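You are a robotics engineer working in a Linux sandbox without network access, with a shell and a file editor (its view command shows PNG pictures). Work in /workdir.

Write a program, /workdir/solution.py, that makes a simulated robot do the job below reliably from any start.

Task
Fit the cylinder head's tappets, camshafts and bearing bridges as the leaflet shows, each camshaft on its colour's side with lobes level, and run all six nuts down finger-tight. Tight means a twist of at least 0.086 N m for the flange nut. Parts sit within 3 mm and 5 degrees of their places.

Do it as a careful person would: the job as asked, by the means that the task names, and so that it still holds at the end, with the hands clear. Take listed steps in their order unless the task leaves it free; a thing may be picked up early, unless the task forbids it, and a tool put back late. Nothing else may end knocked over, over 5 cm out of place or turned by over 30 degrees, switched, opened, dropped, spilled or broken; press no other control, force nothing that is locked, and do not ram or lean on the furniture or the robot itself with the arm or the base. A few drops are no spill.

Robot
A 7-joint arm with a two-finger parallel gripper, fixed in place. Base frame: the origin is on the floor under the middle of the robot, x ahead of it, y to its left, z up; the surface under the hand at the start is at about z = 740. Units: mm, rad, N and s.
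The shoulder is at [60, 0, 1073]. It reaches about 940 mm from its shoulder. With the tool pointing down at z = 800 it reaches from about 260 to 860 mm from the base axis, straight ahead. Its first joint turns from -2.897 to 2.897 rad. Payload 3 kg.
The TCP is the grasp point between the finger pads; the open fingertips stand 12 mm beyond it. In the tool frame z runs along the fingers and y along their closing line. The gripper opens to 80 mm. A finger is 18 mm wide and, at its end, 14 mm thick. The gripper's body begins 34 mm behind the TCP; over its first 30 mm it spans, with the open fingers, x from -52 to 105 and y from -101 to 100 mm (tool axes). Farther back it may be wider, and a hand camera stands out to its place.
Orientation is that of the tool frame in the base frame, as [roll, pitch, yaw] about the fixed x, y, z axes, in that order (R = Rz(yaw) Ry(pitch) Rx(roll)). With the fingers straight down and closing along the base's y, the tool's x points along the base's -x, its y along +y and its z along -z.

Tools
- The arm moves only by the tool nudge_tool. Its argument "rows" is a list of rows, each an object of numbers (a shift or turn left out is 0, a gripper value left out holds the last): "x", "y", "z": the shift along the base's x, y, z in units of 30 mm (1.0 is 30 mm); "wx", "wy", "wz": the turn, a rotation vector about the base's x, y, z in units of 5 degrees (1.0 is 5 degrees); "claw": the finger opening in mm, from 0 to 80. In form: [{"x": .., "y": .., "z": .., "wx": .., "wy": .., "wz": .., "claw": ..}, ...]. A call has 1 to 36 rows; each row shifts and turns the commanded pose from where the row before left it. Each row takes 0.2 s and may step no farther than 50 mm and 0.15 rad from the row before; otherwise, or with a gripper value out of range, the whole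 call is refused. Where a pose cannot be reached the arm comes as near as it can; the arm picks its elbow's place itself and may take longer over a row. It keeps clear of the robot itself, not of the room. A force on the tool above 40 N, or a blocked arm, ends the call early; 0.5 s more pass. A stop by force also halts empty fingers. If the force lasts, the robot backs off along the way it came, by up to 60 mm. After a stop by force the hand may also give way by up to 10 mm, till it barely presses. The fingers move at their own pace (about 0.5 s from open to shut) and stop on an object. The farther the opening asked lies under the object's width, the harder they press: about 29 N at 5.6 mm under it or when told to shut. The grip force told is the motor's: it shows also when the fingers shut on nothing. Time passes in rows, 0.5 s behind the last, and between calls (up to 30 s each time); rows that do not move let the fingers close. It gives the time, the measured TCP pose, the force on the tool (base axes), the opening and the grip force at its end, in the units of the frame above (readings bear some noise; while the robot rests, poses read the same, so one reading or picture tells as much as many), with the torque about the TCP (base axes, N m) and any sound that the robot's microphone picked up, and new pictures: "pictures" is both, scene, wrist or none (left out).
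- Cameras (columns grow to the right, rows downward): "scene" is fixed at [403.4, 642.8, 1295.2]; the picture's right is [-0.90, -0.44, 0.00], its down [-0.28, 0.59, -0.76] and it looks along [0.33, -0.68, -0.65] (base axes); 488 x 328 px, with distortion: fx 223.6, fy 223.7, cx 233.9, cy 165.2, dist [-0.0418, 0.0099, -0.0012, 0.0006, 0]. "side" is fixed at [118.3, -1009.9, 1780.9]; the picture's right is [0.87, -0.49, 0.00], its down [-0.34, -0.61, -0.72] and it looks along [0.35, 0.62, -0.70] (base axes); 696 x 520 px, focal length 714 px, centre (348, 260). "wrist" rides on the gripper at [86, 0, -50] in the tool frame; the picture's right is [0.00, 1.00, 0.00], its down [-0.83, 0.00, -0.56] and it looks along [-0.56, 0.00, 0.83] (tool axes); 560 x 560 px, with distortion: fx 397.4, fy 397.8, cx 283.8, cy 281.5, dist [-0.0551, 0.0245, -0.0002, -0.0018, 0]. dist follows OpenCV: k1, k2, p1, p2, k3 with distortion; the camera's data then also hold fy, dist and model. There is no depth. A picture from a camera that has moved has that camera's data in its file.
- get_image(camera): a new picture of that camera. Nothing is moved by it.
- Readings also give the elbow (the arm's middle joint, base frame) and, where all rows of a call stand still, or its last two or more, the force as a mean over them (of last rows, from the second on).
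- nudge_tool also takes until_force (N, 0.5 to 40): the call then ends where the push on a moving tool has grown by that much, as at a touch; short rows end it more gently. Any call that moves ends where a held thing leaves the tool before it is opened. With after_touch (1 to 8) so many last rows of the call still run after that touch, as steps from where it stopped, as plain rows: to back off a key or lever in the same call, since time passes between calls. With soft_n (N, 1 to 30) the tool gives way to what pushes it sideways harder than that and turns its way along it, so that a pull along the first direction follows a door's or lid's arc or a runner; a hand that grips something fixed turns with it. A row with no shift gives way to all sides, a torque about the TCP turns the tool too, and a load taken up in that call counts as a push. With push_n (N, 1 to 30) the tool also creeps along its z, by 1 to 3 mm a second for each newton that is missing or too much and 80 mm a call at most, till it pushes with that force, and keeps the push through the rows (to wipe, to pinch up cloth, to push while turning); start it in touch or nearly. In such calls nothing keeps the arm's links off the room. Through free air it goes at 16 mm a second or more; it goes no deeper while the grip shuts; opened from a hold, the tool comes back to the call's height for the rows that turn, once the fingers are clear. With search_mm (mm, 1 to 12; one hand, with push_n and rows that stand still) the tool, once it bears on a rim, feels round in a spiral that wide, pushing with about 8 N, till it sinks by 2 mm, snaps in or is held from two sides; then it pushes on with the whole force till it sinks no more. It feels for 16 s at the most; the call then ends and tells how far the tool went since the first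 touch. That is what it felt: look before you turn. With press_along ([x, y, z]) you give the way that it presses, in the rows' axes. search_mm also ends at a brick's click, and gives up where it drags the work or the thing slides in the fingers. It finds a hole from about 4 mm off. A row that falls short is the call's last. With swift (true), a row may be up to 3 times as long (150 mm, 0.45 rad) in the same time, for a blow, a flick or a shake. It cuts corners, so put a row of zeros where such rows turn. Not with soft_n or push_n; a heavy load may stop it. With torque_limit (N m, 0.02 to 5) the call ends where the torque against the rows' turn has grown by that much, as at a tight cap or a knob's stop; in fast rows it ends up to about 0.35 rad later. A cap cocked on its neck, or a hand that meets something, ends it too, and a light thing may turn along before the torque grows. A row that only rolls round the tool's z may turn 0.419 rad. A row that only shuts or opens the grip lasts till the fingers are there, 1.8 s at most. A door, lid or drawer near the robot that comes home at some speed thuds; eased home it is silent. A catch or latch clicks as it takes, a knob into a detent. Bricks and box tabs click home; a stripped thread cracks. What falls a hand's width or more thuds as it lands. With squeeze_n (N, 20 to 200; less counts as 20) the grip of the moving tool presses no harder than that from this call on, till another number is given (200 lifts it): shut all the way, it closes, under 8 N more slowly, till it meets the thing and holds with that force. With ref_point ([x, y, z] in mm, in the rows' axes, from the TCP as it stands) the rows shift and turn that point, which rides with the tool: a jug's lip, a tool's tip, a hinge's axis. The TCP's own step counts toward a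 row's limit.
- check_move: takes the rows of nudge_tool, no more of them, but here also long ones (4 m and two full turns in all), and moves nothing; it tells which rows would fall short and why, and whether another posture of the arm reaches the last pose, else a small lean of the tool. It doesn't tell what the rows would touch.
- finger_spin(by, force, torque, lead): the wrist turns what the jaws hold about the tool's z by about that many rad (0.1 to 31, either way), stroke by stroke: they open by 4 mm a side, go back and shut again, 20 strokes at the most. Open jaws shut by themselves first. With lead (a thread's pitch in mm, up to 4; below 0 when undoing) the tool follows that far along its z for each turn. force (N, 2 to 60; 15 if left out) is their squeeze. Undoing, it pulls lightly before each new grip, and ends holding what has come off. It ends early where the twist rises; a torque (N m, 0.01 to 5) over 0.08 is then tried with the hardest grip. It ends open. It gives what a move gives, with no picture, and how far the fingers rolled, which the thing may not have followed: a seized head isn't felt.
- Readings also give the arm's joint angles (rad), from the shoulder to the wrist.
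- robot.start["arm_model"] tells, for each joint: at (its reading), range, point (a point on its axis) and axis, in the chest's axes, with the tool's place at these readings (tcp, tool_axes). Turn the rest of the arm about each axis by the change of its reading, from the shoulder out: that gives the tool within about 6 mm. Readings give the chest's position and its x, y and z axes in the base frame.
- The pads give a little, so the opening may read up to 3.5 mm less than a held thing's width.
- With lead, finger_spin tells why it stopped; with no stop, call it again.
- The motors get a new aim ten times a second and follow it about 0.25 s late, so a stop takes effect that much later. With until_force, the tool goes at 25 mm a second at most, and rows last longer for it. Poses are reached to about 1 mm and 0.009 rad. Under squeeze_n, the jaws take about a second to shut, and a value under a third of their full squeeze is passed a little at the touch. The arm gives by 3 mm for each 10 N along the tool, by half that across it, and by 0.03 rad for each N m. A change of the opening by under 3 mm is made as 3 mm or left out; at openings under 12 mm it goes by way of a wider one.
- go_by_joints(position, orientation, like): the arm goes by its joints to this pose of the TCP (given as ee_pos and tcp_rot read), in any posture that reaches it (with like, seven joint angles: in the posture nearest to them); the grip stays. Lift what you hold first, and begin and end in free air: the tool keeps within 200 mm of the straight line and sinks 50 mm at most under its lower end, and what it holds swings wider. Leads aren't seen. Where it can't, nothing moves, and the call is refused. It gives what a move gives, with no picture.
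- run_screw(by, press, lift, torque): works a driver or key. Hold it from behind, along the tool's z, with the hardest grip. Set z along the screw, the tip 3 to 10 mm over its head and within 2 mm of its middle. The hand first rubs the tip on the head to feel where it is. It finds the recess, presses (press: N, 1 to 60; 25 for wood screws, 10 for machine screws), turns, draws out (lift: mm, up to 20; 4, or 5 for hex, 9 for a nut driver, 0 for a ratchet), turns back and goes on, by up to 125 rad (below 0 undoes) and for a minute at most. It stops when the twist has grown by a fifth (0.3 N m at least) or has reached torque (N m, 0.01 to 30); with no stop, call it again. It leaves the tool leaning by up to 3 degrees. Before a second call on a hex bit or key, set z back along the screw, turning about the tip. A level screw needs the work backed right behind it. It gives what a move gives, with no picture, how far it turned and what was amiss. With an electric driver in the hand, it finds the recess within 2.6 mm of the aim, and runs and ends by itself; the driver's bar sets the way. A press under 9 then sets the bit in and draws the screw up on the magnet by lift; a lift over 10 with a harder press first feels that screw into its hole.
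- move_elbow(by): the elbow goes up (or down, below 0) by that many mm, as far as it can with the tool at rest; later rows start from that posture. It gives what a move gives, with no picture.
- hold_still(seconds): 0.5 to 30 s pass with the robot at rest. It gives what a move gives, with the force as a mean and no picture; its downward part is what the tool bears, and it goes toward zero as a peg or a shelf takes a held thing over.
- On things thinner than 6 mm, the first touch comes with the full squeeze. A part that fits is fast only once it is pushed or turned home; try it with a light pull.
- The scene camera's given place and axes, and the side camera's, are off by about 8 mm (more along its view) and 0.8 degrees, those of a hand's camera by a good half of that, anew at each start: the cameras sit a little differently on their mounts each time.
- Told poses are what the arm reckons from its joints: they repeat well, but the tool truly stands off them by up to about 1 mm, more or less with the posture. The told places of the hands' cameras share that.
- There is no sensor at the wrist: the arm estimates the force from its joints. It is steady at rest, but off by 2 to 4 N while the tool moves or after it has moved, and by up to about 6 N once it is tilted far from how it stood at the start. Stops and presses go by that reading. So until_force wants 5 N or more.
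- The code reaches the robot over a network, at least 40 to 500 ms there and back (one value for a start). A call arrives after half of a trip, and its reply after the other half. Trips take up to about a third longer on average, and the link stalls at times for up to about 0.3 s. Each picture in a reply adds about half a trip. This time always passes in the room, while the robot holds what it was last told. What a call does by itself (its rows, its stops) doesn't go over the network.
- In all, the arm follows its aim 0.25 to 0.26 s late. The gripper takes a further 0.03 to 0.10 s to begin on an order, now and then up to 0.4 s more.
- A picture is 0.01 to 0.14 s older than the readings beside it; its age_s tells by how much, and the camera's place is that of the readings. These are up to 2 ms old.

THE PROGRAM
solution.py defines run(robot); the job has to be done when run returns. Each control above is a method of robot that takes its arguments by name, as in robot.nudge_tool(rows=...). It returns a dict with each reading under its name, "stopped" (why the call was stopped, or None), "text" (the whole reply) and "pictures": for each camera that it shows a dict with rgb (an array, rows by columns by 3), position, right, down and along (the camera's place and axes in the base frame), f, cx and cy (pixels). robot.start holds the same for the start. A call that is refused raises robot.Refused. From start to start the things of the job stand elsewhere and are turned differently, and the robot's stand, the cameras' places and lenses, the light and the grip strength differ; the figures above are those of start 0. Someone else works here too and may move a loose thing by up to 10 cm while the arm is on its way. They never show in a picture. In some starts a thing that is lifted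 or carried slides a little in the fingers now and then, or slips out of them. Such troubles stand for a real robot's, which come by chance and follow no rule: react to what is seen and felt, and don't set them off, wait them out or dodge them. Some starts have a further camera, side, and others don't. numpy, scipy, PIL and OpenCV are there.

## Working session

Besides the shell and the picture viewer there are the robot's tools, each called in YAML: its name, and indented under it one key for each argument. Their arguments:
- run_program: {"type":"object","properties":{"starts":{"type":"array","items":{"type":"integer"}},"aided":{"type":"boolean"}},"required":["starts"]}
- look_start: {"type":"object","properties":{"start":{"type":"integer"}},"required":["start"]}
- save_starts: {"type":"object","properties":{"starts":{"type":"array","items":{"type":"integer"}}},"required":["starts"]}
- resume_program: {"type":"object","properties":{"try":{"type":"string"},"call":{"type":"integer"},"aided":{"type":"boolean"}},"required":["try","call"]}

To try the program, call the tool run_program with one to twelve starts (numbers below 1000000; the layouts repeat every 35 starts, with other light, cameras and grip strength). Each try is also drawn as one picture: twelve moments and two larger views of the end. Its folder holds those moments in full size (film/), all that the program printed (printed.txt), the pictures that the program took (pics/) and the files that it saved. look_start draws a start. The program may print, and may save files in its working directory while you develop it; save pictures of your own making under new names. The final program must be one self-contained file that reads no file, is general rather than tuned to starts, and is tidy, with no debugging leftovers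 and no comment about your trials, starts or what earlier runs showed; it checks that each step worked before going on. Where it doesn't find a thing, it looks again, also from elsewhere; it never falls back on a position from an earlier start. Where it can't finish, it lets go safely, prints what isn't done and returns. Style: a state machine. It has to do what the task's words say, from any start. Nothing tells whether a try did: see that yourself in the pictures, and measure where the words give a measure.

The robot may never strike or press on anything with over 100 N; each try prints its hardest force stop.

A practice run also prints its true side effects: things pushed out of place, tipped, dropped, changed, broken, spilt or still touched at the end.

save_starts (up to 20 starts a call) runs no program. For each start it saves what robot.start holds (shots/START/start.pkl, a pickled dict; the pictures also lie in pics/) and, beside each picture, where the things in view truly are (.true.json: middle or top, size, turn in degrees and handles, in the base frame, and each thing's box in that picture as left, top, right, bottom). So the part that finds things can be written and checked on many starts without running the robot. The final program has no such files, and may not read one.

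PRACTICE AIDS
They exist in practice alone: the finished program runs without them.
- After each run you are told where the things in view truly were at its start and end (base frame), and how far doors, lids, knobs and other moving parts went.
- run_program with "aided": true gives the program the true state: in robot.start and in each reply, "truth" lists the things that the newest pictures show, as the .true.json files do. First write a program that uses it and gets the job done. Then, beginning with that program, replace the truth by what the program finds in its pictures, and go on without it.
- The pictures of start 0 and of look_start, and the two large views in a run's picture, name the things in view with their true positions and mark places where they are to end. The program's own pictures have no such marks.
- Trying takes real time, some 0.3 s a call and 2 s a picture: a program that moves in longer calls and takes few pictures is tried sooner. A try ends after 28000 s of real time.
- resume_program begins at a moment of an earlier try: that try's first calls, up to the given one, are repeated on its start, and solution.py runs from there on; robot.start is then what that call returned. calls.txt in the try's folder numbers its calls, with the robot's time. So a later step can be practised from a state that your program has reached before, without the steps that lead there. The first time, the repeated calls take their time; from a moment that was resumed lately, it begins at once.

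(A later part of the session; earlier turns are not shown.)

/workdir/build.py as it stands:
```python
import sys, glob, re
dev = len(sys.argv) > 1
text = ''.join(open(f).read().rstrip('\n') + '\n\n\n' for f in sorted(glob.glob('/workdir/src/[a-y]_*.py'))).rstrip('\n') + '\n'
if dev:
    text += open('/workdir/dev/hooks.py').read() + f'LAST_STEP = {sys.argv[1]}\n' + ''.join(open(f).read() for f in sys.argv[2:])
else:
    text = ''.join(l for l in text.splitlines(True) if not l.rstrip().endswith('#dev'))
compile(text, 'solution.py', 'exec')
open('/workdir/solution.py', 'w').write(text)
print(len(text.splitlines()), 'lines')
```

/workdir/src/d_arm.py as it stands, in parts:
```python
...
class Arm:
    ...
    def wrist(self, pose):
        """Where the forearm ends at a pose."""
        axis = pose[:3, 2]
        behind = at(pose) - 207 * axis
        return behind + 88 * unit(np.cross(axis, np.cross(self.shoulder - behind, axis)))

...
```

run_program:
  starts: [469,483,455,446,450,452,454,441,443,444,459,462]

```text
start 469: the program ran to its end; ended at 1526 s after 465 calls; force stops 0; side effects: none; picture: runs/035_start469/film.png
truly, at the start (base frame, mm): blue inlet camshaft middle [733.0, 143.0, 781.0], turned -50.0 degrees; wide bucket tappet middle [220.0, 637.0, 753.0], turned -36.0 degrees; wide bucket tappet middle [412.0, 483.0, 753.0], turned -50.0 degrees; wide bucket tappet middle [442.0, 621.0, 753.0], turned -35.0 degrees; wide bucket tappet middle [504.0, 594.0, 753.0], turned -57.0 degrees; red exhaust camshaft middle [790.0, 190.0, 781.0], turned -50.0 degrees; narrow bucket tappet middle [303.0, 607.0, 753.0], turned -50.0 degrees; narrow bucket tappet middle [519.0, 510.0, 753.0], turned -78.0 degrees; narrow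 bucket tappet middle [180.0, 680.0, 753.0], turned -50.0 degrees; narrow bucket tappet middle [284.0, 538.0, 753.0], turned -37.0 degrees; bearing bridge middle [155.0, 536.0, 751.0], turned -16.0 degrees; bearing bridge middle [288.0, 371.0, 751.0], turned -22.0 degrees; bearing bridge middle [216.0, 417.0, 751.0], turned -37.0 degrees; flange nut middle [518.0, 186.0, 746.0], turned -34.0 degrees; flange nut middle [532.0, 131.0, 746.0], turned -60.0 degrees; flange nut middle [628.0, -34.0, 746.0], turned -63.0 degrees
truly, at the end (base frame, mm): blue inlet camshaft middle [497.0, 372.0, 864.0], turned -45.0 degrees; wide bucket tappet middle [483.0, 386.0, 835.0], turned -66.0 degrees; wide bucket tappet middle [457.0, 413.0, 835.0], turned -110.0 degrees; wide bucket tappet middle [528.0, 342.0, 835.0], turned -72.0 degrees; red exhaust camshaft middle [441.0, 316.0, 864.0], turned -45.0 degrees; narrow bucket tappet middle [400.0, 357.0, 835.0], turned -96.0 degrees; narrow bucket tappet middle [498.0, 259.0, 835.0], turned -169.0 degrees; narrow bucket tappet middle [471.0, 286.0, 835.0], turned -111.0 degrees; narrow bucket tappet middle [427.0, 329.0, 835.0], turned -81.0 degrees; bearing bridge middle [478.0, 336.0, 875.0], turned -45.0 degrees; bearing bridge middle [548.0, 265.0, 875.0], turned -45.0 degrees; bearing bridge middle [406.0, 407.0, 875.0], turned 135.0 degrees; flange nut middle [597.0, 314.0, 892.0], turned -82.0 degrees; flange nut middle [358.0, 358.0, 892.0], turned -23.0 degrees; flange nut middle [526.0, 385.0, 892.0], turned -21.0 degrees; flange nut middle [499.0, 216.0, 892.0], turned -17.0 degrees

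start 483: the program ran to its end; ended at 529 s after 355 calls; force stops 0; side effects: none; picture: runs/035_start483/film.png
truly, at the start (base frame, mm): blue inlet camshaft middle [679.0, 95.0, 781.0], turned -57.0 degrees; wide bucket tappet middle [150.0, 523.0, 753.0], turned -51.0 degrees; wide bucket tappet middle [287.0, 453.0, 753.0], turned -9.0 degrees; wide bucket tappet middle [381.0, 625.0, 753.0], turned -39.0 degrees; wide bucket tappet middle [444.0, 507.0, 753.0], turned -28.0 degrees; red exhaust camshaft middle [741.0, 135.0, 781.0], turned -57.0 degrees; narrow bucket tappet middle [219.0, 525.0, 753.0], turned -36.0 degrees; narrow bucket tappet middle [264.0, 375.0, 753.0], turned -64.0 degrees; narrow bucket tappet middle [298.0, 645.0, 753.0], turned -28.0 degrees; narrow bucket tappet middle [336.0, 570.0, 753.0], turned -11.0 degrees; bearing bridge middle [145.0, 435.0, 751.0], turned -51.0 degrees; bearing bridge middle [179.0, 370.0, 751.0], turned -40.0 degrees; bearing bridge middle [365.0, 358.0, 751.0], turned -36.0 degrees; flange nut middle [438.0, 13.0, 746.0], turned -50.0 degrees; flange nut middle [549.0, 75.0, 746.0], turned -49.0 degrees; flange nut middle [617.0, -112.0, 746.0], turned -63.0 degrees
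truly, at the end (base frame, mm): blue inlet camshaft middle [497.0, 302.0, 864.0], turned -45.0 degrees; wide bucket tappet middle [483.0, 315.0, 835.0], turned -94.0 degrees; wide bucket tappet middle [457.0, 342.0, 835.0], turned -87.0 degrees; wide bucket tappet middle [554.0, 245.0, 835.0], turned -70.0 degrees; wide bucket tappet middle [528.0, 272.0, 835.0], turned -43.0 degrees; red exhaust camshaft middle [441.0, 245.0, 864.0], turned -45.0 degrees; narrow bucket tappet middle [400.0, 285.0, 835.0], turned -81.0 degrees; narrow bucket tappet middle [498.0, 188.0, 835.0], turned -115.0 degrees; narrow bucket tappet middle [427.0, 259.0, 835.0], turned -73.0 degrees; narrow bucket tappet middle [471.0, 215.0, 835.0], turned -43.0 degrees; bearing bridge middle [477.0, 265.0, 875.0], turned 135.0 degrees; bearing bridge middle [547.0, 195.0, 875.0], turned -45.0 degrees; bearing bridge middle [365.0, 358.0, 751.0], turned -36.0 degrees; flange nut middle [438.0, 13.0, 746.0], turned -50.0 degrees; flange nut middle [549.0, 75.0, 746.0], turned -49.0 degrees; flange nut middle [617.0, -112.0, 746.0], turned -63.0 degrees
Not done: the bridge at [-100.    0.] mm from the middle of the head.
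Not done: the nut at [  0. -69.] mm from the middle of the head.
Not done: the nut at [ 0. 69.] mm from the middle of the head.
Not done: the nut at [-100.  -69.] mm from the middle of the head.
Not done: the nut at [-100.   69.] mm from the middle of the head.
Not done: the nut at [100. -69.] mm from the middle of the head.
Not done: the nut at [100.  69.] mm from the middle of the head.

start 455: the program ran to its end; ended at 1558 s after 503 calls; force stops 0; side effects: none; picture: runs/035_start455/film.png
truly, at the start (base frame, mm): blue inlet camshaft middle [601.0, -407.0, 781.0], turned -78.0 degrees; wide bucket tappet middle [521.0, 308.0, 753.0], turned -87.0 degrees; wide bucket tappet middle [619.0, 159.0, 753.0], turned -91.0 degrees; wide bucket tappet middle [665.0, 240.0, 753.0], turned -89.0 degrees; wide bucket tappet middle [703.0, 45.0, 753.0], turned -86.0 degrees; red exhaust camshaft middle [674.0, -393.0, 781.0], turned -78.0 degrees; narrow bucket tappet middle [611.0, 221.0, 753.0], turned -95.0 degrees; narrow bucket tappet middle [653.0, 79.0, 753.0], turned -75.0 degrees; narrow bucket tappet middle [617.0, 302.0, 753.0], turned -92.0 degrees; narrow bucket tappet middle [721.0, 177.0, 753.0], turned -94.0 degrees; bearing bridge middle [492.0, 245.0, 751.0], turned -75.0 degrees; bearing bridge middle [439.0, 183.0, 751.0], turned -94.0 degrees; bearing bridge middle [492.0, 110.0, 751.0], turned -68.0 degrees; flange nut middle [378.0, -260.0, 746.0], turned -85.0 degrees; flange nut middle [520.0, -257.0, 746.0], turned -87.0 degrees; flange nut middle [460.0, -312.0, 746.0], turned -55.0 degrees
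truly, at the end (base frame, mm): blue inlet camshaft middle [615.0, -88.0, 864.0], turned -90.0 degrees; wide bucket tappet middle [615.0, -131.0, 835.0], turned -133.0 degrees; wide bucket tappet middle [615.0, -69.0, 835.0], turned -101.0 degrees; wide bucket tappet middle [615.0, -31.0, 835.0], turned -179.0 degrees; wide bucket tappet middle [615.0, -169.0, 835.0], turned -176.0 degrees; red exhaust camshaft middle [535.0, -88.0, 864.0], turned -90.0 degrees; narrow bucket tappet middle [535.0, -68.0, 835.0], turned 40.0 degrees; narrow bucket tappet middle [535.0, -169.0, 835.0], turned 89.0 degrees; narrow bucket tappet middle [535.0, -31.0, 835.0], turned -137.0 degrees; narrow bucket tappet middle [535.0, -131.0, 835.0], turned -124.0 degrees; bearing bridge middle [575.0, -99.0, 875.0], turned 90.0 degrees; bearing bridge middle [575.0, 0.0, 875.0], turned -90.0 degrees; bearing bridge middle [575.0, -200.0, 875.0], turned 90.0 degrees; flange nut middle [506.0, -100.0, 892.0], turned -62.0 degrees; flange nut middle [644.0, -200.0, 892.0], turned 171.0 degrees; flange nut middle [506.0, -200.0, 892.0], turned -2.0 degrees

start 446: the program ran to its end; ended at 1563 s after 481 calls; force stops 0; side effects: none; picture: runs/035_start446/film.png
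truly, at the start (base frame, mm): blue inlet camshaft middle [752.0, 170.0, 781.0], turned -67.0 degrees; wide bucket tappet middle [387.0, 734.0, 753.0], turned -31.0 degrees; wide bucket tappet middle [362.0, 531.0, 753.0], turned -48.0 degrees; wide bucket tappet middle [544.0, 672.0, 753.0], turned -50.0 degrees; wide bucket tappet middle [492.0, 550.0, 753.0], turned -51.0 degrees; red exhaust camshaft middle [821.0, 198.0, 781.0], turned -67.0 degrees; narrow bucket tappet middle [342.0, 603.0, 753.0], turned -30.0 degrees; narrow bucket tappet middle [583.0, 528.0, 753.0], turned -68.0 degrees; narrow bucket tappet middle [463.0, 660.0, 753.0], turned -12.0 degrees; narrow bucket tappet middle [518.0, 623.0, 753.0], turned -49.0 degrees; bearing bridge middle [224.0, 537.0, 751.0], turned -35.0 degrees; bearing bridge middle [246.0, 448.0, 751.0], turned -33.0 degrees; bearing bridge middle [357.0, 357.0, 751.0], turned -30.0 degrees; flange nut middle [572.0, 79.0, 746.0], turned -54.0 degrees; flange nut middle [589.0, 38.0, 746.0], turned -36.0 degrees; flange nut middle [655.0, 54.0, 746.0], turned -71.0 degrees
truly, at the end (base frame, mm): blue inlet camshaft middle [568.0, 373.0, 864.0], turned -45.0 degrees; wide bucket tappet middle [598.0, 342.0, 835.0], turned 29.0 degrees; wide bucket tappet middle [527.0, 413.0, 835.0], turned -123.0 degrees; wide bucket tappet middle [625.0, 316.0, 835.0], turned -155.0 degrees; wide bucket tappet middle [554.0, 386.0, 835.0], turned -64.0 degrees; red exhaust camshaft middle [511.0, 316.0, 864.0], turned -45.0 degrees; narrow bucket tappet middle [498.0, 330.0, 835.0], turned -73.0 degrees; narrow bucket tappet middle [471.0, 356.0, 835.0], turned -122.0 degrees; narrow bucket tappet middle [542.0, 286.0,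 835.0], turned -43.0 degrees; narrow bucket tappet middle [568.0, 259.0, 835.0], turned -79.0 degrees; bearing bridge middle [619.0, 265.0, 875.0], turned -45.0 degrees; bearing bridge middle [548.0, 336.0, 875.0], turned -45.0 degrees; bearing bridge middle [478.0, 407.0, 875.0], turned -45.0 degrees; flange nut middle [597.0, 385.0, 892.0], turned -82.0 degrees; flange nut middle [668.0, 314.0, 892.0], turned -25.0 degrees; flange nut middle [526.0, 455.0, 892.0], turned -23.0 degrees

start 450: the program ran to its end; ended at 823 s after 448 calls; force stops 0; side effects: none; picture: runs/035_start450/film.png
truly, at the start (base frame, mm): blue inlet camshaft middle [804.0, -37.0, 781.0], turned -49.0 degrees; wide bucket tappet middle [235.0, 489.0, 753.0], turned -22.0 degrees; wide bucket tappet middle [485.0, 346.0, 753.0], turned -57.0 degrees; wide bucket tappet middle [540.0, 518.0, 753.0], turned -63.0 degrees; wide bucket tappet middle [399.0, 409.0, 753.0], turned -77.0 degrees; red exhaust camshaft middle [859.0, 11.0, 781.0], turned -49.0 degrees; narrow bucket tappet middle [284.0, 460.0, 753.0], turned -60.0 degrees; narrow bucket tappet middle [389.0, 344.0, 753.0], turned -34.0 degrees; narrow bucket tappet middle [506.0, 566.0, 753.0], turned -40.0 degrees; narrow bucket tappet middle [465.0, 493.0, 753.0], turned -33.0 degrees; bearing bridge middle [183.0, 380.0, 751.0], turned -67.0 degrees; bearing bridge middle [283.0, 325.0, 751.0], turned -39.0 degrees; bearing bridge middle [391.0, 237.0, 751.0], turned -19.0 degrees; flange nut middle [499.0, 5.0, 746.0], turned -61.0 degrees; flange nut middle [603.0, -103.0, 746.0], turned -79.0 degrees; flange nut middle [664.0, -85.0, 746.0], turned -58.0 degrees
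truly, at the end (base frame, mm): blue inlet camshaft middle [568.0, 231.0, 864.0], turned -45.0 degrees; wide bucket tappet middle [528.0, 272.0, 835.0], turned -89.0 degrees; wide bucket tappet middle [555.0, 244.0, 835.0], turned -57.0 degrees; wide bucket tappet middle [625.0, 174.0, 835.0], turned -59.0 degrees; wide bucket tappet middle [598.0, 201.0, 835.0], turned -92.0 degrees; red exhaust camshaft middle [859.0, 11.0, 781.0], turned -49.0 degrees; narrow bucket tappet middle [471.0, 215.0, 835.0], turned -106.0 degrees; narrow bucket tappet middle [568.0, 118.0, 835.0], turned -64.0 degrees; narrow bucket tappet middle [498.0, 188.0, 835.0], turned -69.0 degrees; narrow bucket tappet middle [542.0, 144.0, 835.0], turned -8.0 degrees; bearing bridge middle [183.0, 380.0, 751.0], turned -67.0 degrees; bearing bridge middle [283.0, 325.0, 751.0], turned -39.0 degrees; bearing bridge middle [391.0, 237.0, 751.0], turned -19.0 degrees; flange nut middle [499.0, 5.0, 746.0], turned -61.0 degrees; flange nut middle [603.0, -103.0, 746.0], turned -79.0 degrees; flange nut middle [664.0, -85.0, 746.0], turned -58.0 degrees
Not done: the red camshaft at [  0. -40.] mm from the middle of the head.
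Not done: the bridge at [-100.    0.] mm from the middle of the head.
Not done: the bridge at [0. 0.] mm from the middle of the head.
Not done: the bridge at [100.   0.] mm from the middle of the head.
Not done: the nut at [  0. -69.] mm from the middle of the head.
Not done: the nut at [ 0. 69.] mm from the middle of the head.
Not done: the nut at [-100.  -69.] mm from the middle of the head.
Not done: the nut at [-100.   69.] mm from the middle of the head.
Not done: the nut at [100. -69.] mm from the middle of the head.
Not done: the nut at [100.  69.] mm from the middle of the head.

start 452: the program ran to its end; ended at 1008 s after 474 calls; force stops 0; side effects: none; picture: runs/035_start452/film.png
truly, at the start (base frame, mm): blue inlet camshaft middle [723.0, 114.0, 781.0], turned -51.0 degrees; wide bucket tappet middle [186.0, 658.0, 753.0], turned -58.0 degrees; wide bucket tappet middle [380.0, 450.0, 753.0], turned -13.0 degrees; wide bucket tappet middle [323.0, 565.0, 753.0], turned -38.0 degrees; wide bucket tappet middle [436.0, 574.0, 753.0], turned -45.0 degrees; red exhaust camshaft middle [780.0, 161.0, 781.0], turned -51.0 degrees; narrow bucket tappet middle [350.0, 668.0, 753.0], turned -72.0 degrees; narrow bucket tappet middle [395.0, 535.0, 753.0], turned -33.0 degrees; narrow bucket tappet middle [237.0, 725.0, 753.0], turned -47.0 degrees; narrow bucket tappet middle [379.0, 617.0, 753.0], turned -69.0 degrees; bearing bridge middle [138.0, 543.0, 751.0], turned -66.0 degrees; bearing bridge middle [179.0, 465.0, 751.0], turned -52.0 degrees; bearing bridge middle [275.0, 374.0, 751.0], turned -56.0 degrees; flange nut middle [572.0, 169.0, 746.0], turned -30.0 degrees; flange nut middle [540.0, 91.0, 746.0],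 turned -45.0 degrees; flange nut middle [659.0, -26.0, 746.0], turned -35.0 degrees
truly, at the end (base frame, mm): blue inlet camshaft middle [498.0, 372.0, 864.0], turned -45.0 degrees; wide bucket tappet middle [457.0, 413.0, 835.0], turned -161.0 degrees; wide bucket tappet middle [555.0, 315.0, 835.0], turned -15.0 degrees; wide bucket tappet middle [484.0, 386.0, 835.0], turned -55.0 degrees; wide bucket tappet middle [527.0, 342.0, 835.0], turned 29.0 degrees; red exhaust camshaft middle [441.0, 315.0, 864.0], turned -45.0 degrees; narrow bucket tappet middle [471.0, 286.0, 835.0], turned -161.0 degrees; narrow bucket tappet middle [400.0, 356.0, 835.0], turned -48.0 degrees; narrow bucket tappet middle [427.0, 330.0, 835.0], turned -91.0 degrees; narrow bucket tappet middle [498.0, 259.0, 835.0], turned -11.0 degrees; bearing bridge middle [478.0, 336.0, 875.0], turned 135.0 degrees; bearing bridge middle [548.0, 265.0, 875.0], turned -45.0 degrees; bearing bridge middle [305.0, 376.0, 749.0], turned -15.0 degrees; flange nut middle [572.0, 169.0, 746.0], turned -30.0 degrees; flange nut middle [540.0, 91.0, 746.0], turned -45.0 degrees; flange nut middle [659.0, -26.0, 746.0], turned -35.0 degrees
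Not done: the bridge at [-100.    0.] mm from the middle of the head.
Not done: the nut at [  0. -69.] mm from the middle of the head.
Not done: the nut at [ 0. 69.] mm from the middle of the head.
Not done: the nut at [-100.  -69.] mm from the middle of the head.
Not done: the nut at [-100.   69.] mm from the middle of the head.
Not done: the nut at [100. -69.] mm from the middle of the head.
Not done: the nut at [100.  69.] mm from the middle of the head.

start 454: the program ran to its end; ended at 1522 s after 459 calls; force stops 0; side effects: none; picture: runs/035_start454/film.png
truly, at the start (base frame, mm): blue inlet camshaft middle [649.0, -368.0, 781.0], turned -92.0 degrees; wide bucket tappet middle [557.0, 324.0, 753.0], turned -82.0 degrees; wide bucket tappet middle [679.0, 46.0, 753.0], turned -104.0 degrees; wide bucket tappet middle [732.0, 159.0, 753.0], turned -99.0 degrees; wide bucket tappet middle [748.0, 49.0, 753.0], turned -62.0 degrees; red exhaust camshaft middle [723.0, -370.0, 781.0], turned -92.0 degrees; narrow bucket tappet middle [693.0, 245.0, 753.0], turned -83.0 degrees; narrow bucket tappet middle [558.0, 67.0, 753.0], turned -99.0 degrees; narrow bucket tappet middle [634.0, 305.0, 753.0], turned -73.0 degrees; narrow bucket tappet middle [663.0, 176.0, 753.0], turned -76.0 degrees; bearing bridge middle [445.0, 276.0, 751.0], turned -113.0 degrees; bearing bridge middle [493.0, 199.0, 751.0], turned -83.0 degrees; bearing bridge middle [475.0, 123.0, 751.0], turned -87.0 degrees; flange nut middle [556.0, -249.0, 746.0], turned -94.0 degrees; flange nut middle [516.0, -294.0, 746.0], turned -100.0 degrees; flange nut middle [423.0, -447.0, 746.0], turned -111.0 degrees
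truly, at the end (base frame, mm): blue inlet camshaft middle [615.0, -88.0, 864.0], turned -90.0 degrees; wide bucket tappet middle [615.0, -31.0, 835.0], turned 169.0 degrees; wide bucket tappet middle [615.0, -169.0, 835.0], turned -14.0 degrees; wide bucket tappet middle [615.0, -131.0, 835.0], turned -116.0 degrees; wide bucket tappet middle [615.0, -69.0, 835.0], turned -137.0 degrees; red exhaust camshaft middle [535.0, -88.0, 864.0], turned -90.0 degrees; narrow bucket tappet middle [535.0, -69.0, 835.0], turned -112.0 degrees; narrow bucket tappet middle [535.0, -169.0, 835.0], turned -112.0 degrees; narrow bucket tappet middle [535.0, -31.0, 835.0], turned -118.0 degrees; narrow bucket tappet middle [535.0, -131.0, 835.0], turned -106.0 degrees; bearing bridge middle [575.0, -101.0, 875.0], turned 90.0 degrees; bearing bridge middle [575.0, -200.0, 875.0], turned -90.0 degrees; bearing bridge middle [575.0, 0.0, 875.0], turned -90.0 degrees; flange nut middle [644.0, 0.0, 892.0], turned -69.0 degrees; flange nut middle [506.0, -100.0, 892.0], turned -70.0 degrees; flange nut middle [506.0, -200.0, 892.0], turned -10.0 degrees

start 441: the program ran to its end; ended at 1481 s after 444 calls; force stops 0; side effects: none; picture: runs/035_start441/film.png
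truly, at the start (base frame, mm): blue inlet camshaft middle [693.0, 137.0, 781.0], turned -29.0 degrees; wide bucket tappet middle [225.0, 658.0, 753.0], turned -53.0 degrees; wide bucket tappet middle [309.0, 552.0, 753.0], turned -41.0 degrees; wide bucket tappet middle [347.0, 662.0, 753.0], turned -23.0 degrees; wide bucket tappet middle [508.0, 555.0, 753.0], turned -40.0 degrees; red exhaust camshaft middle [730.0, 201.0, 781.0], turned -29.0 degrees; narrow bucket tappet middle [279.0, 595.0, 753.0], turned -55.0 degrees; narrow bucket tappet middle [293.0, 384.0, 753.0], turned -78.0 degrees; narrow bucket tappet middle [420.0, 694.0, 753.0], turned -41.0 degrees; narrow bucket tappet middle [466.0, 607.0, 753.0], turned -62.0 degrees; bearing bridge middle [151.0, 540.0, 751.0], turned -65.0 degrees; bearing bridge middle [208.0, 475.0, 751.0], turned -32.0 degrees; bearing bridge middle [244.0, 404.0, 751.0], turned -48.0 degrees; flange nut middle [521.0, 188.0, 746.0], turned -17.0 degrees; flange nut middle [530.0, 102.0, 746.0], turned -82.0 degrees; flange nut middle [711.0, -19.0, 746.0], turned -54.0 degrees
truly, at the end (base frame, mm): blue inlet camshaft middle [498.0, 372.0, 864.0], turned -45.0 degrees; wide bucket tappet middle [528.0, 342.0, 835.0], turned -83.0 degrees; wide bucket tappet middle [484.0, 386.0, 835.0], turned -72.0 degrees; wide bucket tappet middle [457.0, 413.0, 835.0], turned -113.0 degrees; wide bucket tappet middle [554.0, 315.0, 835.0], turned -100.0 degrees; red exhaust camshaft middle [441.0, 316.0, 864.0], turned -45.0 degrees; narrow bucket tappet middle [427.0, 329.0, 835.0], turned -87.0 degrees; narrow bucket tappet middle [471.0, 285.0, 835.0], turned 117.0 degrees; narrow bucket tappet middle [498.0, 259.0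, 835.0], turned -56.0 degrees; narrow bucket tappet middle [400.0, 356.0, 835.0], turned 72.0 degrees; bearing bridge middle [477.0, 336.0, 875.0], turned 135.0 degrees; bearing bridge middle [549.0, 265.0, 875.0], turned -45.0 degrees; bearing bridge middle [406.0, 406.0, 875.0], turned -44.0 degrees; flange nut middle [597.0, 314.0, 892.0], turned -142.0 degrees; flange nut middle [499.0, 216.0, 892.0], turned -85.0 degrees; flange nut middle [429.0, 287.0, 892.0], turned 41.0 degrees

start 443: the program ran to its end; ended at 1612 s after 501 calls; force stops 0; side effects: none; picture: runs/035_start443/film.png
truly, at the start (base frame, mm): blue inlet camshaft middle [660.0, 529.0, 781.0], turned 12.0 degrees; wide bucket tappet middle [111.0, 643.0, 753.0], turned -16.0 degrees; wide bucket tappet middle [114.0, 513.0, 753.0], turned 7.0 degrees; wide bucket tappet middle [66.0, 585.0, 753.0], turned -12.0 degrees; wide bucket tappet middle [250.0, 520.0, 753.0], turned 13.0 degrees; red exhaust camshaft middle [644.0, 602.0, 781.0], turned 12.0 degrees; narrow bucket tappet middle [32.0, 507.0, 753.0], turned 7.0 degrees; narrow bucket tappet middle [213.0, 587.0, 753.0], turned 5.0 degrees; narrow bucket tappet middle [21.0, 688.0, 753.0], turned -26.0 degrees; narrow bucket tappet middle [198.0, 514.0, 753.0], turned 15.0 degrees; bearing bridge middle [43.0, 371.0, 751.0], turned 12.0 degrees; bearing bridge middle [112.0, 380.0, 751.0], turned 10.0 degrees; bearing bridge middle [241.0, 368.0, 751.0], turned 27.0 degrees; flange nut middle [548.0, 444.0, 746.0], turned 15.0 degrees; flange nut middle [709.0, 357.0, 746.0], turned 7.0 degrees; flange nut middle [657.0, 367.0, 746.0], turned -1.0 degrees
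truly, at the end (base frame, mm): blue inlet camshaft middle [389.0, 515.0, 864.0], turned 0.0 degrees; wide bucket tappet middle [331.0, 515.0, 835.0], turned -46.0 degrees; wide bucket tappet middle [469.0, 515.0, 835.0], turned -9.0 degrees; wide bucket tappet middle [369.0, 515.0, 835.0], turned -40.0 degrees; wide bucket tappet middle [431.0, 515.0, 835.0], turned -167.0 degrees; red exhaust camshaft middle [389.0, 435.0, 864.0], turned 0.0 degrees; narrow bucket tappet middle [331.0, 435.0, 835.0], turned -37.0 degrees; narrow bucket tappet middle [369.0, 435.0, 835.0], turned -11.0 degrees; narrow bucket tappet middle [431.0, 435.0, 835.0], turned -69.0 degrees; narrow bucket tappet middle [469.0, 435.0, 835.0], turned -14.0 degrees; bearing bridge middle [500.0, 475.0, 875.0], turned 0.0 degrees; bearing bridge middle [400.0, 474.0, 875.0], turned 0.0 degrees; bearing bridge middle [300.0, 475.0, 875.0], turned 0.0 degrees; flange nut middle [500.0, 544.0, 892.0], turned 22.0 degrees; flange nut middle [400.0, 544.0, 892.0], turned 22.0 degrees; flange nut middle [300.0, 406.0, 892.0], turned 21.0 degrees

start 444: the program ran to its end; ended at 1971 s after 633 calls; force stops 0; side effects: none; picture: runs/035_start444/film.png
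truly, at the start (base frame, mm): blue inlet camshaft middle [-18.0, -557.0, 781.0], turned -176.0 degrees; wide bucket tappet middle [704.0, -514.0, 753.0], turned -154.0 degrees; wide bucket tappet middle [468.0, -392.0, 753.0], turned -156.0 degrees; wide bucket tappet middle [575.0, -518.0, 753.0], turned 150.0 degrees; wide bucket tappet middle [477.0, -666.0, 753.0], turned 173.0 degrees; red exhaust camshaft middle [-13.0, -631.0, 781.0], turned -176.0 degrees; narrow bucket tappet middle [644.0, -591.0, 753.0], turned -160.0 degrees; narrow bucket tappet middle [445.0, -530.0, 753.0], turned -164.0 degrees; narrow bucket tappet middle [756.0, -447.0, 753.0], turned 164.0 degrees; narrow bucket tappet middle [558.0, -691.0, 753.0], turned 171.0 degrees; bearing bridge middle [695.0, -391.0, 751.0], turned -172.0 degrees; bearing bridge middle [613.0, -350.0, 751.0], turned 173.0 degrees; bearing bridge middle [536.0, -383.0, 751.0], turned -179.0 degrees; flange nut middle [122.0, -314.0, 746.0], turned 179.0 degrees; flange nut middle [26.0, -303.0, 746.0], turned -176.0 degrees; flange nut middle [-94.0, -476.0, 746.0], turned -147.0 degrees
truly, at the end (base frame, mm): blue inlet camshaft middle [313.0, -515.0, 864.0], turned -180.0 degrees; wide bucket tappet middle [231.0, -515.0, 835.0], turned 67.0 degrees; wide bucket tappet middle [269.0, -515.0, 835.0], turned -36.0 degrees; wide bucket tappet middle [369.0, -515.0, 835.0], turned -125.0 degrees; wide bucket tappet middle [331.0, -515.0, 835.0], turned 156.0 degrees; red exhaust camshaft middle [312.0, -435.0, 864.0], turned -180.0 degrees; narrow bucket tappet middle [269.0, -435.0, 835.0], turned -114.0 degrees; narrow bucket tappet middle [231.0, -435.0, 835.0], turned -163.0 degrees; narrow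 bucket tappet middle [369.0, -435.0, 835.0], turned -166.0 degrees; narrow bucket tappet middle [331.0, -435.0, 835.0], turned 83.0 degrees; bearing bridge middle [200.0, -475.0, 875.0], turned 180.0 degrees; bearing bridge middle [300.0, -475.0, 875.0], turned -180.0 degrees; bearing bridge middle [401.0, -475.0, 875.0], turned -180.0 degrees; flange nut middle [400.0, -544.0, 892.0], turned 141.0 degrees; flange nut middle [200.0, -406.0, 892.0], turned -152.0 degrees; flange nut middle [300.0, -406.0, 892.0], turned -32.0 degrees

start 459: the program ran to its end; ended at 1571 s after 479 calls; force stops 0; side effects: none; picture: runs/035_start459/film.png
truly, at the start (base frame, mm): blue inlet camshaft middle [689.0, 107.0, 781.0], turned -44.0 degrees; wide bucket tappet middle [303.0, 663.0, 753.0], turned -24.0 degrees; wide bucket tappet middle [309.0, 467.0, 753.0], turned -23.0 degrees; wide bucket tappet middle [497.0, 587.0, 753.0], turned -43.0 degrees; wide bucket tappet middle [427.0, 480.0, 753.0], turned -59.0 degrees; red exhaust camshaft middle [741.0, 160.0, 781.0], turned -44.0 degrees; narrow bucket tappet middle [204.0, 532.0, 753.0], turned -79.0 degrees; narrow bucket tappet middle [397.0, 418.0, 753.0], turned -47.0 degrees; narrow bucket tappet middle [385.0, 613.0, 753.0], turned -7.0 degrees; narrow bucket tappet middle [248.0, 501.0, 753.0], turned -22.0 degrees; bearing bridge middle [110.0, 451.0, 751.0], turned -21.0 degrees; bearing bridge middle [166.0, 389.0, 751.0], turned -35.0 degrees; bearing bridge middle [258.0, 324.0, 751.0], turned -72.0 degrees; flange nut middle [551.0, 103.0, 746.0], turned -28.0 degrees; flange nut middle [610.0, 95.0, 746.0], turned -36.0 degrees; flange nut middle [591.0, -37.0,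 746.0], turned -78.0 degrees
truly, at the end (base frame, mm): blue inlet camshaft middle [497.0, 302.0, 864.0], turned -45.0 degrees; wide bucket tappet middle [483.0, 315.0, 835.0], turned -56.0 degrees; wide bucket tappet middle [457.0, 342.0, 835.0], turned -99.0 degrees; wide bucket tappet middle [554.0, 245.0, 835.0], turned -88.0 degrees; wide bucket tappet middle [527.0, 271.0, 835.0], turned -76.0 degrees; red exhaust camshaft middle [441.0, 245.0, 864.0], turned -45.0 degrees; narrow bucket tappet middle [498.0, 188.0, 835.0], turned -124.0 degrees; narrow bucket tappet middle [427.0, 259.0, 835.0], turned -52.0 degrees; narrow bucket tappet middle [400.0, 285.0, 835.0], turned -51.0 degrees; bearing bridge middle [548.0, 195.0, 875.0], turned -45.0 degrees; bearing bridge middle [477.0, 266.0, 875.0], turned 135.0 degrees; bearing bridge middle [406.0, 337.0, 875.0], turned -45.0 degrees; flange nut middle [597.0, 243.0, 892.0], turned 36.0 degrees; flange nut middle [499.0, 146.0, 892.0], turned -24.0 degrees; flange nut middle [429.0, 216.0, 892.0], turned -78.0 degrees; flange nut middle [526.0, 314.0, 892.0], turned -97.0 degrees

start 462: the program ran to its end; ended at 1798 s after 695 calls; force stops 0; side effects: none; picture: runs/035_start462/film.png
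truly, at the start (base frame, mm): blue inlet camshaft middle [761.0, 167.0, 781.0], turned -51.0 degrees; wide bucket tappet middle [190.0, 663.0, 753.0], turned -51.0 degrees; wide bucket tappet middle [305.0, 543.0, 753.0], turned -39.0 degrees; wide bucket tappet middle [347.0, 699.0, 753.0], turned -68.0 degrees; wide bucket tappet middle [412.0, 530.0, 753.0], turned -13.0 degrees; red exhaust camshaft middle [818.0, 214.0, 781.0], turned -51.0 degrees; narrow bucket tappet middle [289.0, 616.0, 753.0], turned -25.0 degrees; narrow bucket tappet middle [375.0, 453.0, 753.0], turned -65.0 degrees; narrow bucket tappet middle [240.0, 699.0, 753.0], turned -48.0 degrees; narrow bucket tappet middle [253.0, 580.0, 753.0], turned -49.0 degrees; bearing bridge middle [109.0, 522.0, 751.0], turned -45.0 degrees; bearing bridge middle [185.0, 485.0, 751.0], turned -49.0 degrees; bearing bridge middle [252.0, 378.0, 751.0], turned -67.0 degrees; flange nut middle [646.0, 156.0, 746.0], turned -49.0 degrees; flange nut middle [598.0, 213.0, 746.0], turned -38.0 degrees; flange nut middle [574.0, -11.0, 746.0], turned -49.0 degrees
truly, at the end (base frame, mm): blue inlet camshaft middle [498.0, 372.0, 864.0], turned -45.0 degrees; wide bucket tappet middle [457.0, 413.0, 835.0], turned -156.0 degrees; wide bucket tappet middle [483.0, 386.0, 835.0], turned -53.0 degrees; wide bucket tappet middle [528.0, 342.0, 835.0], turned -70.0 degrees; wide bucket tappet middle [555.0, 315.0, 835.0], turned -43.0 degrees; red exhaust camshaft middle [441.0, 315.0, 864.0], turned -45.0 degrees; narrow bucket tappet middle [471.0, 285.0, 835.0], turned -70.0 degrees; narrow bucket tappet middle [400.0, 357.0, 835.0], turned 116.0 degrees; narrow bucket tappet middle [427.0, 329.0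, 835.0], turned -92.0 degrees; narrow bucket tappet middle [498.0, 259.0, 835.0], turned -124.0 degrees; bearing bridge middle [477.0, 336.0, 875.0], turned 135.0 degrees; bearing bridge middle [549.0, 265.0, 875.0], turned -45.0 degrees; bearing bridge middle [406.0, 407.0, 875.0], turned -45.0 degrees; flange nut middle [358.0, 358.0, 892.0], turned -17.0 degrees; flange nut middle [598.0, 213.0, 746.0], turned -38.0 degrees; flange nut middle [429.0, 287.0, 892.0], turned -84.0 degrees
Not done: the nut at [-100.   69.] mm from the middle of the head.
Not done: the nut at [100. -69.] mm from the middle of the head.
Not done: the nut at [100.  69.] mm from the middle of the head.
```

```bash
cd /workdir && python3 build.py 6 && ls runs/035_start450 | head; tail -5 runs/035_start450/calls.txt | cut -c1-200
```

```text
2176 lines
calls.txt
film
film.png
pics
printed.txt
solution.py
444 803.4 s get_image
445 803.9 s check_move
446 805.8 s nudge_tool
447 806.1 s get_image
448 822.6 s nudge_tool
```

run_program:
  starts: [483,450,452,462]

```text
start 483: the program ran to its end; ended at 514 s after 345 calls; force stops 0; side effects: none; picture: runs/036_start483/film.png
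truly, at the start (base frame, mm): blue inlet camshaft middle [679.0, 95.0, 781.0], turned -57.0 degrees; wide bucket tappet middle [150.0, 523.0, 753.0], turned -51.0 degrees; wide bucket tappet middle [287.0, 453.0, 753.0], turned -9.0 degrees; wide bucket tappet middle [381.0, 625.0, 753.0], turned -39.0 degrees; wide bucket tappet middle [444.0, 507.0, 753.0], turned -28.0 degrees; red exhaust camshaft middle [741.0, 135.0, 781.0], turned -57.0 degrees; narrow bucket tappet middle [219.0, 525.0, 753.0], turned -36.0 degrees; narrow bucket tappet middle [264.0, 375.0, 753.0], turned -64.0 degrees; narrow bucket tappet middle [298.0, 645.0, 753.0], turned -28.0 degrees; narrow bucket tappet middle [336.0, 570.0, 753.0], turned -11.0 degrees; bearing bridge middle [145.0, 435.0, 751.0], turned -51.0 degrees; bearing bridge middle [179.0, 370.0, 751.0], turned -40.0 degrees; bearing bridge middle [365.0, 358.0, 751.0], turned -36.0 degrees; flange nut middle [438.0, 13.0, 746.0], turned -50.0 degrees; flange nut middle [549.0, 75.0, 746.0], turned -49.0 degrees; flange nut middle [617.0, -112.0, 746.0], turned -63.0 degrees
truly, at the end (base frame, mm): blue inlet camshaft middle [497.0, 302.0, 864.0], turned -45.0 degrees; wide bucket tappet middle [527.0, 272.0, 835.0], turned -95.0 degrees; wide bucket tappet middle [457.0, 342.0, 835.0], turned -82.0 degrees; wide bucket tappet middle [554.0, 244.0, 835.0], turned -69.0 degrees; wide bucket tappet middle [484.0, 315.0, 835.0], turned -43.0 degrees; red exhaust camshaft middle [441.0, 245.0, 864.0], turned -45.0 degrees; narrow bucket tappet middle [471.0, 215.0, 835.0], turned -85.0 degrees; narrow bucket tappet middle [498.0, 188.0, 835.0], turned -109.0 degrees; narrow bucket tappet middle [400.0, 286.0, 835.0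], turned -74.0 degrees; narrow bucket tappet middle [427.0, 258.0, 835.0], turned -44.0 degrees; bearing bridge middle [477.0, 266.0, 875.0], turned 135.0 degrees; bearing bridge middle [548.0, 194.0, 875.0], turned -45.0 degrees; bearing bridge middle [365.0, 358.0, 751.0], turned -36.0 degrees; flange nut middle [438.0, 13.0, 746.0], turned -50.0 degrees; flange nut middle [549.0, 75.0, 746.0], turned -49.0 degrees; flange nut middle [617.0, -112.0, 746.0], turned -63.0 degrees
Not done: the bridge at [-100.    0.] mm from the middle of the head.
Not done: the nut at [  0. -69.] mm from the middle of the head.
Not done: the nut at [ 0. 69.] mm from the middle of the head.
Not done: the nut at [-100.  -69.] mm from the middle of the head.
Not done: the nut at [-100.   69.] mm from the middle of the head.
Not done: the nut at [100. -69.] mm from the middle of the head.
Not done: the nut at [100.  69.] mm from the middle of the head.

start 450: the program ran to its end; ended at 1726 s after 551 calls; force stops 0; side effects: none; picture: runs/036_start450/film.png
truly, at the start (base frame, mm): blue inlet camshaft middle [804.0, -37.0, 781.0], turned -49.0 degrees; wide bucket tappet middle [235.0, 489.0, 753.0], turned -22.0 degrees; wide bucket tappet middle [485.0, 346.0, 753.0], turned -57.0 degrees; wide bucket tappet middle [540.0, 518.0, 753.0], turned -63.0 degrees; wide bucket tappet middle [399.0, 409.0, 753.0], turned -77.0 degrees; red exhaust camshaft middle [859.0, 11.0, 781.0], turned -49.0 degrees; narrow bucket tappet middle [284.0, 460.0, 753.0], turned -60.0 degrees; narrow bucket tappet middle [389.0, 344.0, 753.0], turned -34.0 degrees; narrow bucket tappet middle [506.0, 566.0, 753.0], turned -40.0 degrees; narrow bucket tappet middle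 [465.0, 493.0, 753.0], turned -33.0 degrees; bearing bridge middle [183.0, 380.0, 751.0], turned -67.0 degrees; bearing bridge middle [283.0, 325.0, 751.0], turned -39.0 degrees; bearing bridge middle [391.0, 237.0, 751.0], turned -19.0 degrees; flange nut middle [499.0, 5.0, 746.0], turned -61.0 degrees; flange nut middle [603.0, -103.0, 746.0], turned -79.0 degrees; flange nut middle [664.0, -85.0, 746.0], turned -58.0 degrees
truly, at the end (base frame, mm): blue inlet camshaft middle [568.0, 231.0, 864.0], turned -45.0 degrees; wide bucket tappet middle [528.0, 271.0, 835.0], turned -83.0 degrees; wide bucket tappet middle [555.0, 244.0, 835.0], turned -58.0 degrees; wide bucket tappet middle [625.0, 174.0, 835.0], turned -63.0 degrees; wide bucket tappet middle [598.0, 201.0, 835.0], turned -92.0 degrees; red exhaust camshaft middle [512.0, 174.0, 864.0], turned -45.0 degrees; narrow bucket tappet middle [541.0, 144.0, 835.0], turned -105.0 degrees; narrow bucket tappet middle [498.0, 188.0, 835.0], turned 115.0 degrees; narrow bucket tappet middle [471.0, 215.0, 835.0], turned -73.0 degrees; narrow bucket tappet middle [568.0, 117.0, 835.0], turned -34.0 degrees; bearing bridge middle [548.0, 194.0, 875.0], turned 135.0 degrees; bearing bridge middle [619.0, 124.0, 875.0], turned -45.0 degrees; bearing bridge middle [477.0, 265.0, 875.0], turned -45.0 degrees; flange nut middle [570.0, 75.0, 892.0], turned 175.0 degrees; flange nut middle [668.0, 173.0, 892.0], turned -84.0 degrees; flange nut middle [429.0, 216.0, 892.0], turned -18.0 degrees

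start 452: the program ran to its end; ended at 1539 s after 444 calls; force stops 0; side effects: none; picture: runs/036_start452/film.png
truly, at the start (base frame, mm): blue inlet camshaft middle [723.0, 114.0, 781.0], turned -51.0 degrees; wide bucket tappet middle [186.0, 658.0, 753.0], turned -58.0 degrees; wide bucket tappet middle [380.0, 450.0, 753.0], turned -13.0 degrees; wide bucket tappet middle [323.0, 565.0, 753.0], turned -38.0 degrees; wide bucket tappet middle [436.0, 574.0, 753.0], turned -45.0 degrees; red exhaust camshaft middle [780.0, 161.0, 781.0], turned -51.0 degrees; narrow bucket tappet middle [350.0, 668.0, 753.0], turned -72.0 degrees; narrow bucket tappet middle [395.0, 535.0, 753.0], turned -33.0 degrees; narrow bucket tappet middle [237.0, 725.0, 753.0], turned -47.0 degrees; narrow bucket tappet middle [379.0, 617.0, 753.0], turned -69.0 degrees; bearing bridge middle [138.0, 543.0, 751.0], turned -66.0 degrees; bearing bridge middle [179.0, 465.0, 751.0], turned -52.0 degrees; bearing bridge middle [275.0, 374.0, 751.0], turned -56.0 degrees; flange nut middle [572.0, 169.0, 746.0], turned -30.0 degrees; flange nut middle [540.0, 91.0, 746.0], turned -45.0 degrees; flange nut middle [659.0, -26.0, 746.0], turned -35.0 degrees
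truly, at the end (base frame, mm): blue inlet camshaft middle [497.0, 373.0, 864.0], turned -45.0 degrees; wide bucket tappet middle [457.0, 413.0, 835.0], turned -161.0 degrees; wide bucket tappet middle [484.0, 386.0, 835.0], turned -53.0 degrees; wide bucket tappet middle [527.0, 342.0, 835.0], turned 30.0 degrees; red exhaust camshaft middle [441.0, 316.0, 864.0], turned -45.0 degrees; narrow bucket tappet middle [498.0, 259.0, 835.0], turned -131.0 degrees; narrow bucket tappet middle [400.0, 357.0, 835.0], turned -41.0 degrees; narrow bucket tappet middle [427.0, 330.0, 835.0], turned -92.0 degrees; narrow bucket tappet middle [471.0, 286.0, 835.0], turned 171.0 degrees; bearing bridge middle [477.0, 336.0, 875.0], turned 135.0 degrees; bearing bridge middle [548.0, 265.0, 875.0], turned -45.0 degrees; bearing bridge middle [407.0, 407.0, 875.0], turned -45.0 degrees; flange nut middle [597.0, 314.0, 892.0], turned -37.0 degrees; flange nut middle [429.0, 287.0, 892.0], turned -22.0 degrees; flange nut middle [358.0, 358.0, 892.0], turned 35.0 degrees; flange nut middle [455.0, 455.0, 892.0], turned -23.0 degrees

start 462: the program ran to its end; ended at 1675 s after 601 calls; force stops 0; side effects: none; picture: runs/036_start462/film.png
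truly, at the start (base frame, mm): blue inlet camshaft middle [761.0, 167.0, 781.0], turned -51.0 degrees; wide bucket tappet middle [190.0, 663.0, 753.0], turned -51.0 degrees; wide bucket tappet middle [305.0, 543.0, 753.0], turned -39.0 degrees; wide bucket tappet middle [347.0, 699.0, 753.0], turned -68.0 degrees; wide bucket tappet middle [412.0, 530.0, 753.0], turned -13.0 degrees; red exhaust camshaft middle [818.0, 214.0, 781.0], turned -51.0 degrees; narrow bucket tappet middle [289.0, 616.0, 753.0], turned -25.0 degrees; narrow bucket tappet middle [375.0, 453.0, 753.0], turned -65.0 degrees; narrow bucket tappet middle [240.0, 699.0, 753.0], turned -48.0 degrees; narrow bucket tappet middle [253.0, 580.0, 753.0], turned -49.0 degrees; bearing bridge middle [109.0, 522.0, 751.0], turned -45.0 degrees; bearing bridge middle [185.0, 485.0, 751.0], turned -49.0 degrees; bearing bridge middle [252.0, 378.0, 751.0], turned -67.0 degrees; flange nut middle [646.0, 156.0, 746.0], turned -49.0 degrees; flange nut middle [598.0, 213.0, 746.0], turned -38.0 degrees; flange nut middle [574.0, -11.0, 746.0], turned -49.0 degrees
truly, at the end (base frame, mm): blue inlet camshaft middle [497.0, 372.0, 864.0], turned -45.0 degrees; wide bucket tappet middle [457.0, 413.0, 835.0], turned -156.0 degrees; wide bucket tappet middle [483.0, 386.0, 835.0], turned -54.0 degrees; wide bucket tappet middle [528.0, 343.0, 835.0], turned -68.0 degrees; wide bucket tappet middle [554.0, 315.0, 835.0], turned -42.0 degrees; red exhaust camshaft middle [441.0, 315.0, 864.0], turned -45.0 degrees; narrow bucket tappet middle [471.0, 286.0, 835.0], turned -69.0 degrees; narrow bucket tappet middle [400.0, 356.0, 835.0], turned 117.0 degrees; narrow bucket tappet middle [427.0, 330.0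, 835.0], turned -93.0 degrees; narrow bucket tappet middle [498.0, 259.0, 835.0], turned -124.0 degrees; bearing bridge middle [478.0, 336.0, 875.0], turned 135.0 degrees; bearing bridge middle [549.0, 265.0, 875.0], turned -45.0 degrees; bearing bridge middle [406.0, 407.0, 875.0], turned 135.0 degrees; flange nut middle [554.0, 374.0, 846.0], turned -107.0 degrees; flange nut middle [499.0, 216.0, 892.0], turned -27.0 degrees; flange nut middle [429.0, 287.0, 892.0], turned 30.0 degrees
Not done: the nut at [100.  69.] mm from the middle of the head.
```

```bash
cd /workdir && ./rep 036 125 22; grep "move red camshaft" runs/036_start450/notes.txt | cut -c1-140; awk '$2>330 && $2<480' runs/035_start450/calls.txt | awk '{printf "%s:%s ", $2, substr($4,1,5)}' | cut -c1-1500
```

```text
== 036_start450 nd=0 cam -0.5 0.5  nutz -0.2 -0.4 -0.1 -0.2 -0.2 -0.3  
167 move blue tappet [-233.8 223 -87 ] aside c10.6 [-45 -27 -0] -> aside 0.0 [-245 105 -87] [75 -27 0]
950 LOST nut [122.5 -98.7 69.6]
964 leads s3.06 [142 -107 -99] t179 | s2.26 [272 -114 -84] t171 
994 examined s2.98 [142.2 -107.5 -94.5] t1
== 036_start452 nd=0 cam 0.3 -0.2  nutz 0.5 0.4 -0.7 -0.4 0. 0.4  
== 036_start462 nd=1 cam 1.1 0.4  nutz -0.1 -0.4 -0.1 -0.4 -0.5  
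746 undo 0.00 gap 7.11 0.00 19.80 the jaws are shut, and hold nothing
748 undo 0.00 gap 7.11 0.00 19.20 the jaws are shut, and hold nothing
751 undo 0.00 gap 7.11 0.00 19.50 the jaws are shut, and hold nothing
751 LOST nut [0.6 68.4 58.7]
767 leads s2.30 [27 81 1] t177 | s1.94 [17 39 42] t102 
799 examined s2.26 [27.4 81 5.5] t1 | s1.98 [22.5 52.3 14.9] t102 
1350 == SEARCH
1577 == SEARCH
1605 == SEARCH
1636 == SEARCH
327 search gap 5.57 [-1.1 -0.2 -5.5][-0.9  0.5 -0.1] stopped
746 undo 0.00 gap 7.11 0.00 19.80 the jaws are shut, and hol
748 undo 0.00 gap 7.11 0.00 19.20 the jaws are shut, and hol
751 undo 0.00 gap 7.11 0.00 19.50 the jaws are shut, and hol
== 036_start483 nd=7 cam -0.1 0.3  nutz  
414 == SEARCH
442 == SEARCH
474 == SEARCH
385 move red camshaft [361.   89.7 -58.3] fit c1.1 [131.2  -0.   -0. ] -> [  0. -40.  24.] [-180.   -0.   -0.]
345.7:check 349.8:nudge 352.6:go_by 352.9:check 357.6:nudge 357.8:get_i 358.5:check 363.0:nudge 363.3:get_i 363.9:check 367.6:nudge 367.9:get_i 371.4:check 373.2:nudge 373.4:get_i 374.7:nudge 377.4:nudge 378.4:nudge 380.0:nudge 381.6:nudge 381.9:get_i 382.4:check 390.4:nudge 392.3:nudge 392.7:check 400.7:nudge 402.2:nudge 402.5:get_i 403.6:nudge 406.8:nudge 407.9:nudge 409.5:nudge 409.9:check 411.8:nudge 412.0:get_i 412.6:check 416.4:nudge 416.6:get_i 417.2:check 421.6:nudge 421.8:get_i 425.4:check 433.1:nudge 433.3:get_i 434.6:nudge 437.4:nudge 438.5:nudge 439.7:nudge 441.2:nudge 441.5:get_i 442.0:check 446.7:nudge 447.9:nudge 450.2:nudge 450.6:check 454.0:nudge 454.2:get_i 454.7:check 458.8:nudge 459.0:get_i 459.5:check 463.9:nudge 464.1:get_i 
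```

```bash
cd /workdir && ls runs/035_start450/pics | wc -l; ls runs/035_start450/pics | tail -4; awk '$2>480' runs/035_start450/calls.txt | awk '{printf "%d%s ", $2, substr($4,1,2)}' | cut -c1-1400; python3 - <<'E'
import json,glob,numpy as np
fs=sorted(glob.glob('/workdir/runs/035_start450/pics/*wrist.json'))
print(); print(json.load(open(fs[-1])).keys())
E
```

```text
246
491_wrist.json
491_wrist.png
494_wrist.json
494_wrist.png
485ch 487nu 488ge 488ch 492nu 493ge 493ch 498nu 498ge 502ch 504nu 504ge 505nu 508nu 509nu 510nu 511nu 512ge 512ch 514nu 514ge 516nu 519nu 520nu 521nu 522ch 526nu 527go 527ch 531nu 532ge 532ch 537nu 537ge 538ch 542nu 542ge 547ch 551nu 551ge 553nu 556nu 557nu 558nu 560nu 560ge 561ch 563nu 564ge 565nu 568nu 569nu 571nu 571ch 575nu 575ge 576ch 580nu 580ge 581ch 585nu 586ge 589ch 590nu 591ge 592nu 595nu 596nu 597nu 599nu 599ge 600ch 605nu 605ge 606nu 606ge 609nu 611nu 612nu 613ge 613ch 617nu 620go 620ch 624nu 625ge 626nu 629nu 630nu 632nu 632ge 632ch 637nu 637ge 639nu 639ge 640nu 640ge 643nu 644nu 646nu 646ge 648ch 654nu 654ge 656nu 660nu 661nu 664nu 664ge 665ch 670nu 671ge 673nu 673ge 677nu 679nu 681nu 681ge 683ch 688nu 688ge 689ch 690nu 691ge 691ch 694nu 694ge 695ch 697nu 698ge 698ch 700nu 701ge 701ch 703nu 704ge 704ch 707nu 707ge 708ch 710nu 710ge 727ch 730nu 730ge 730ch 732nu 732ge 733ch 736nu 736ge 737ch 739nu 739ge 740ch 742nu 742ge 743ch 745nu 745ge 746ch 749nu 749ge 749ch 751nu 751ge 769ch 774nu 774ge 774ch 776nu 777ge 777ch 781nu 781ge 781ch 784nu 784ge 785ch 787nu 788ge 788ch 792nu 795go 795ch 798nu 799ge 799ch 803nu 803ge 803ch 805nu 806ge 822nu 

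dict_keys(['position', 'right', 'down', 'along', 'f', 'cx', 'cy', 'fy', 'dist', 'model', 'age_s'])
```

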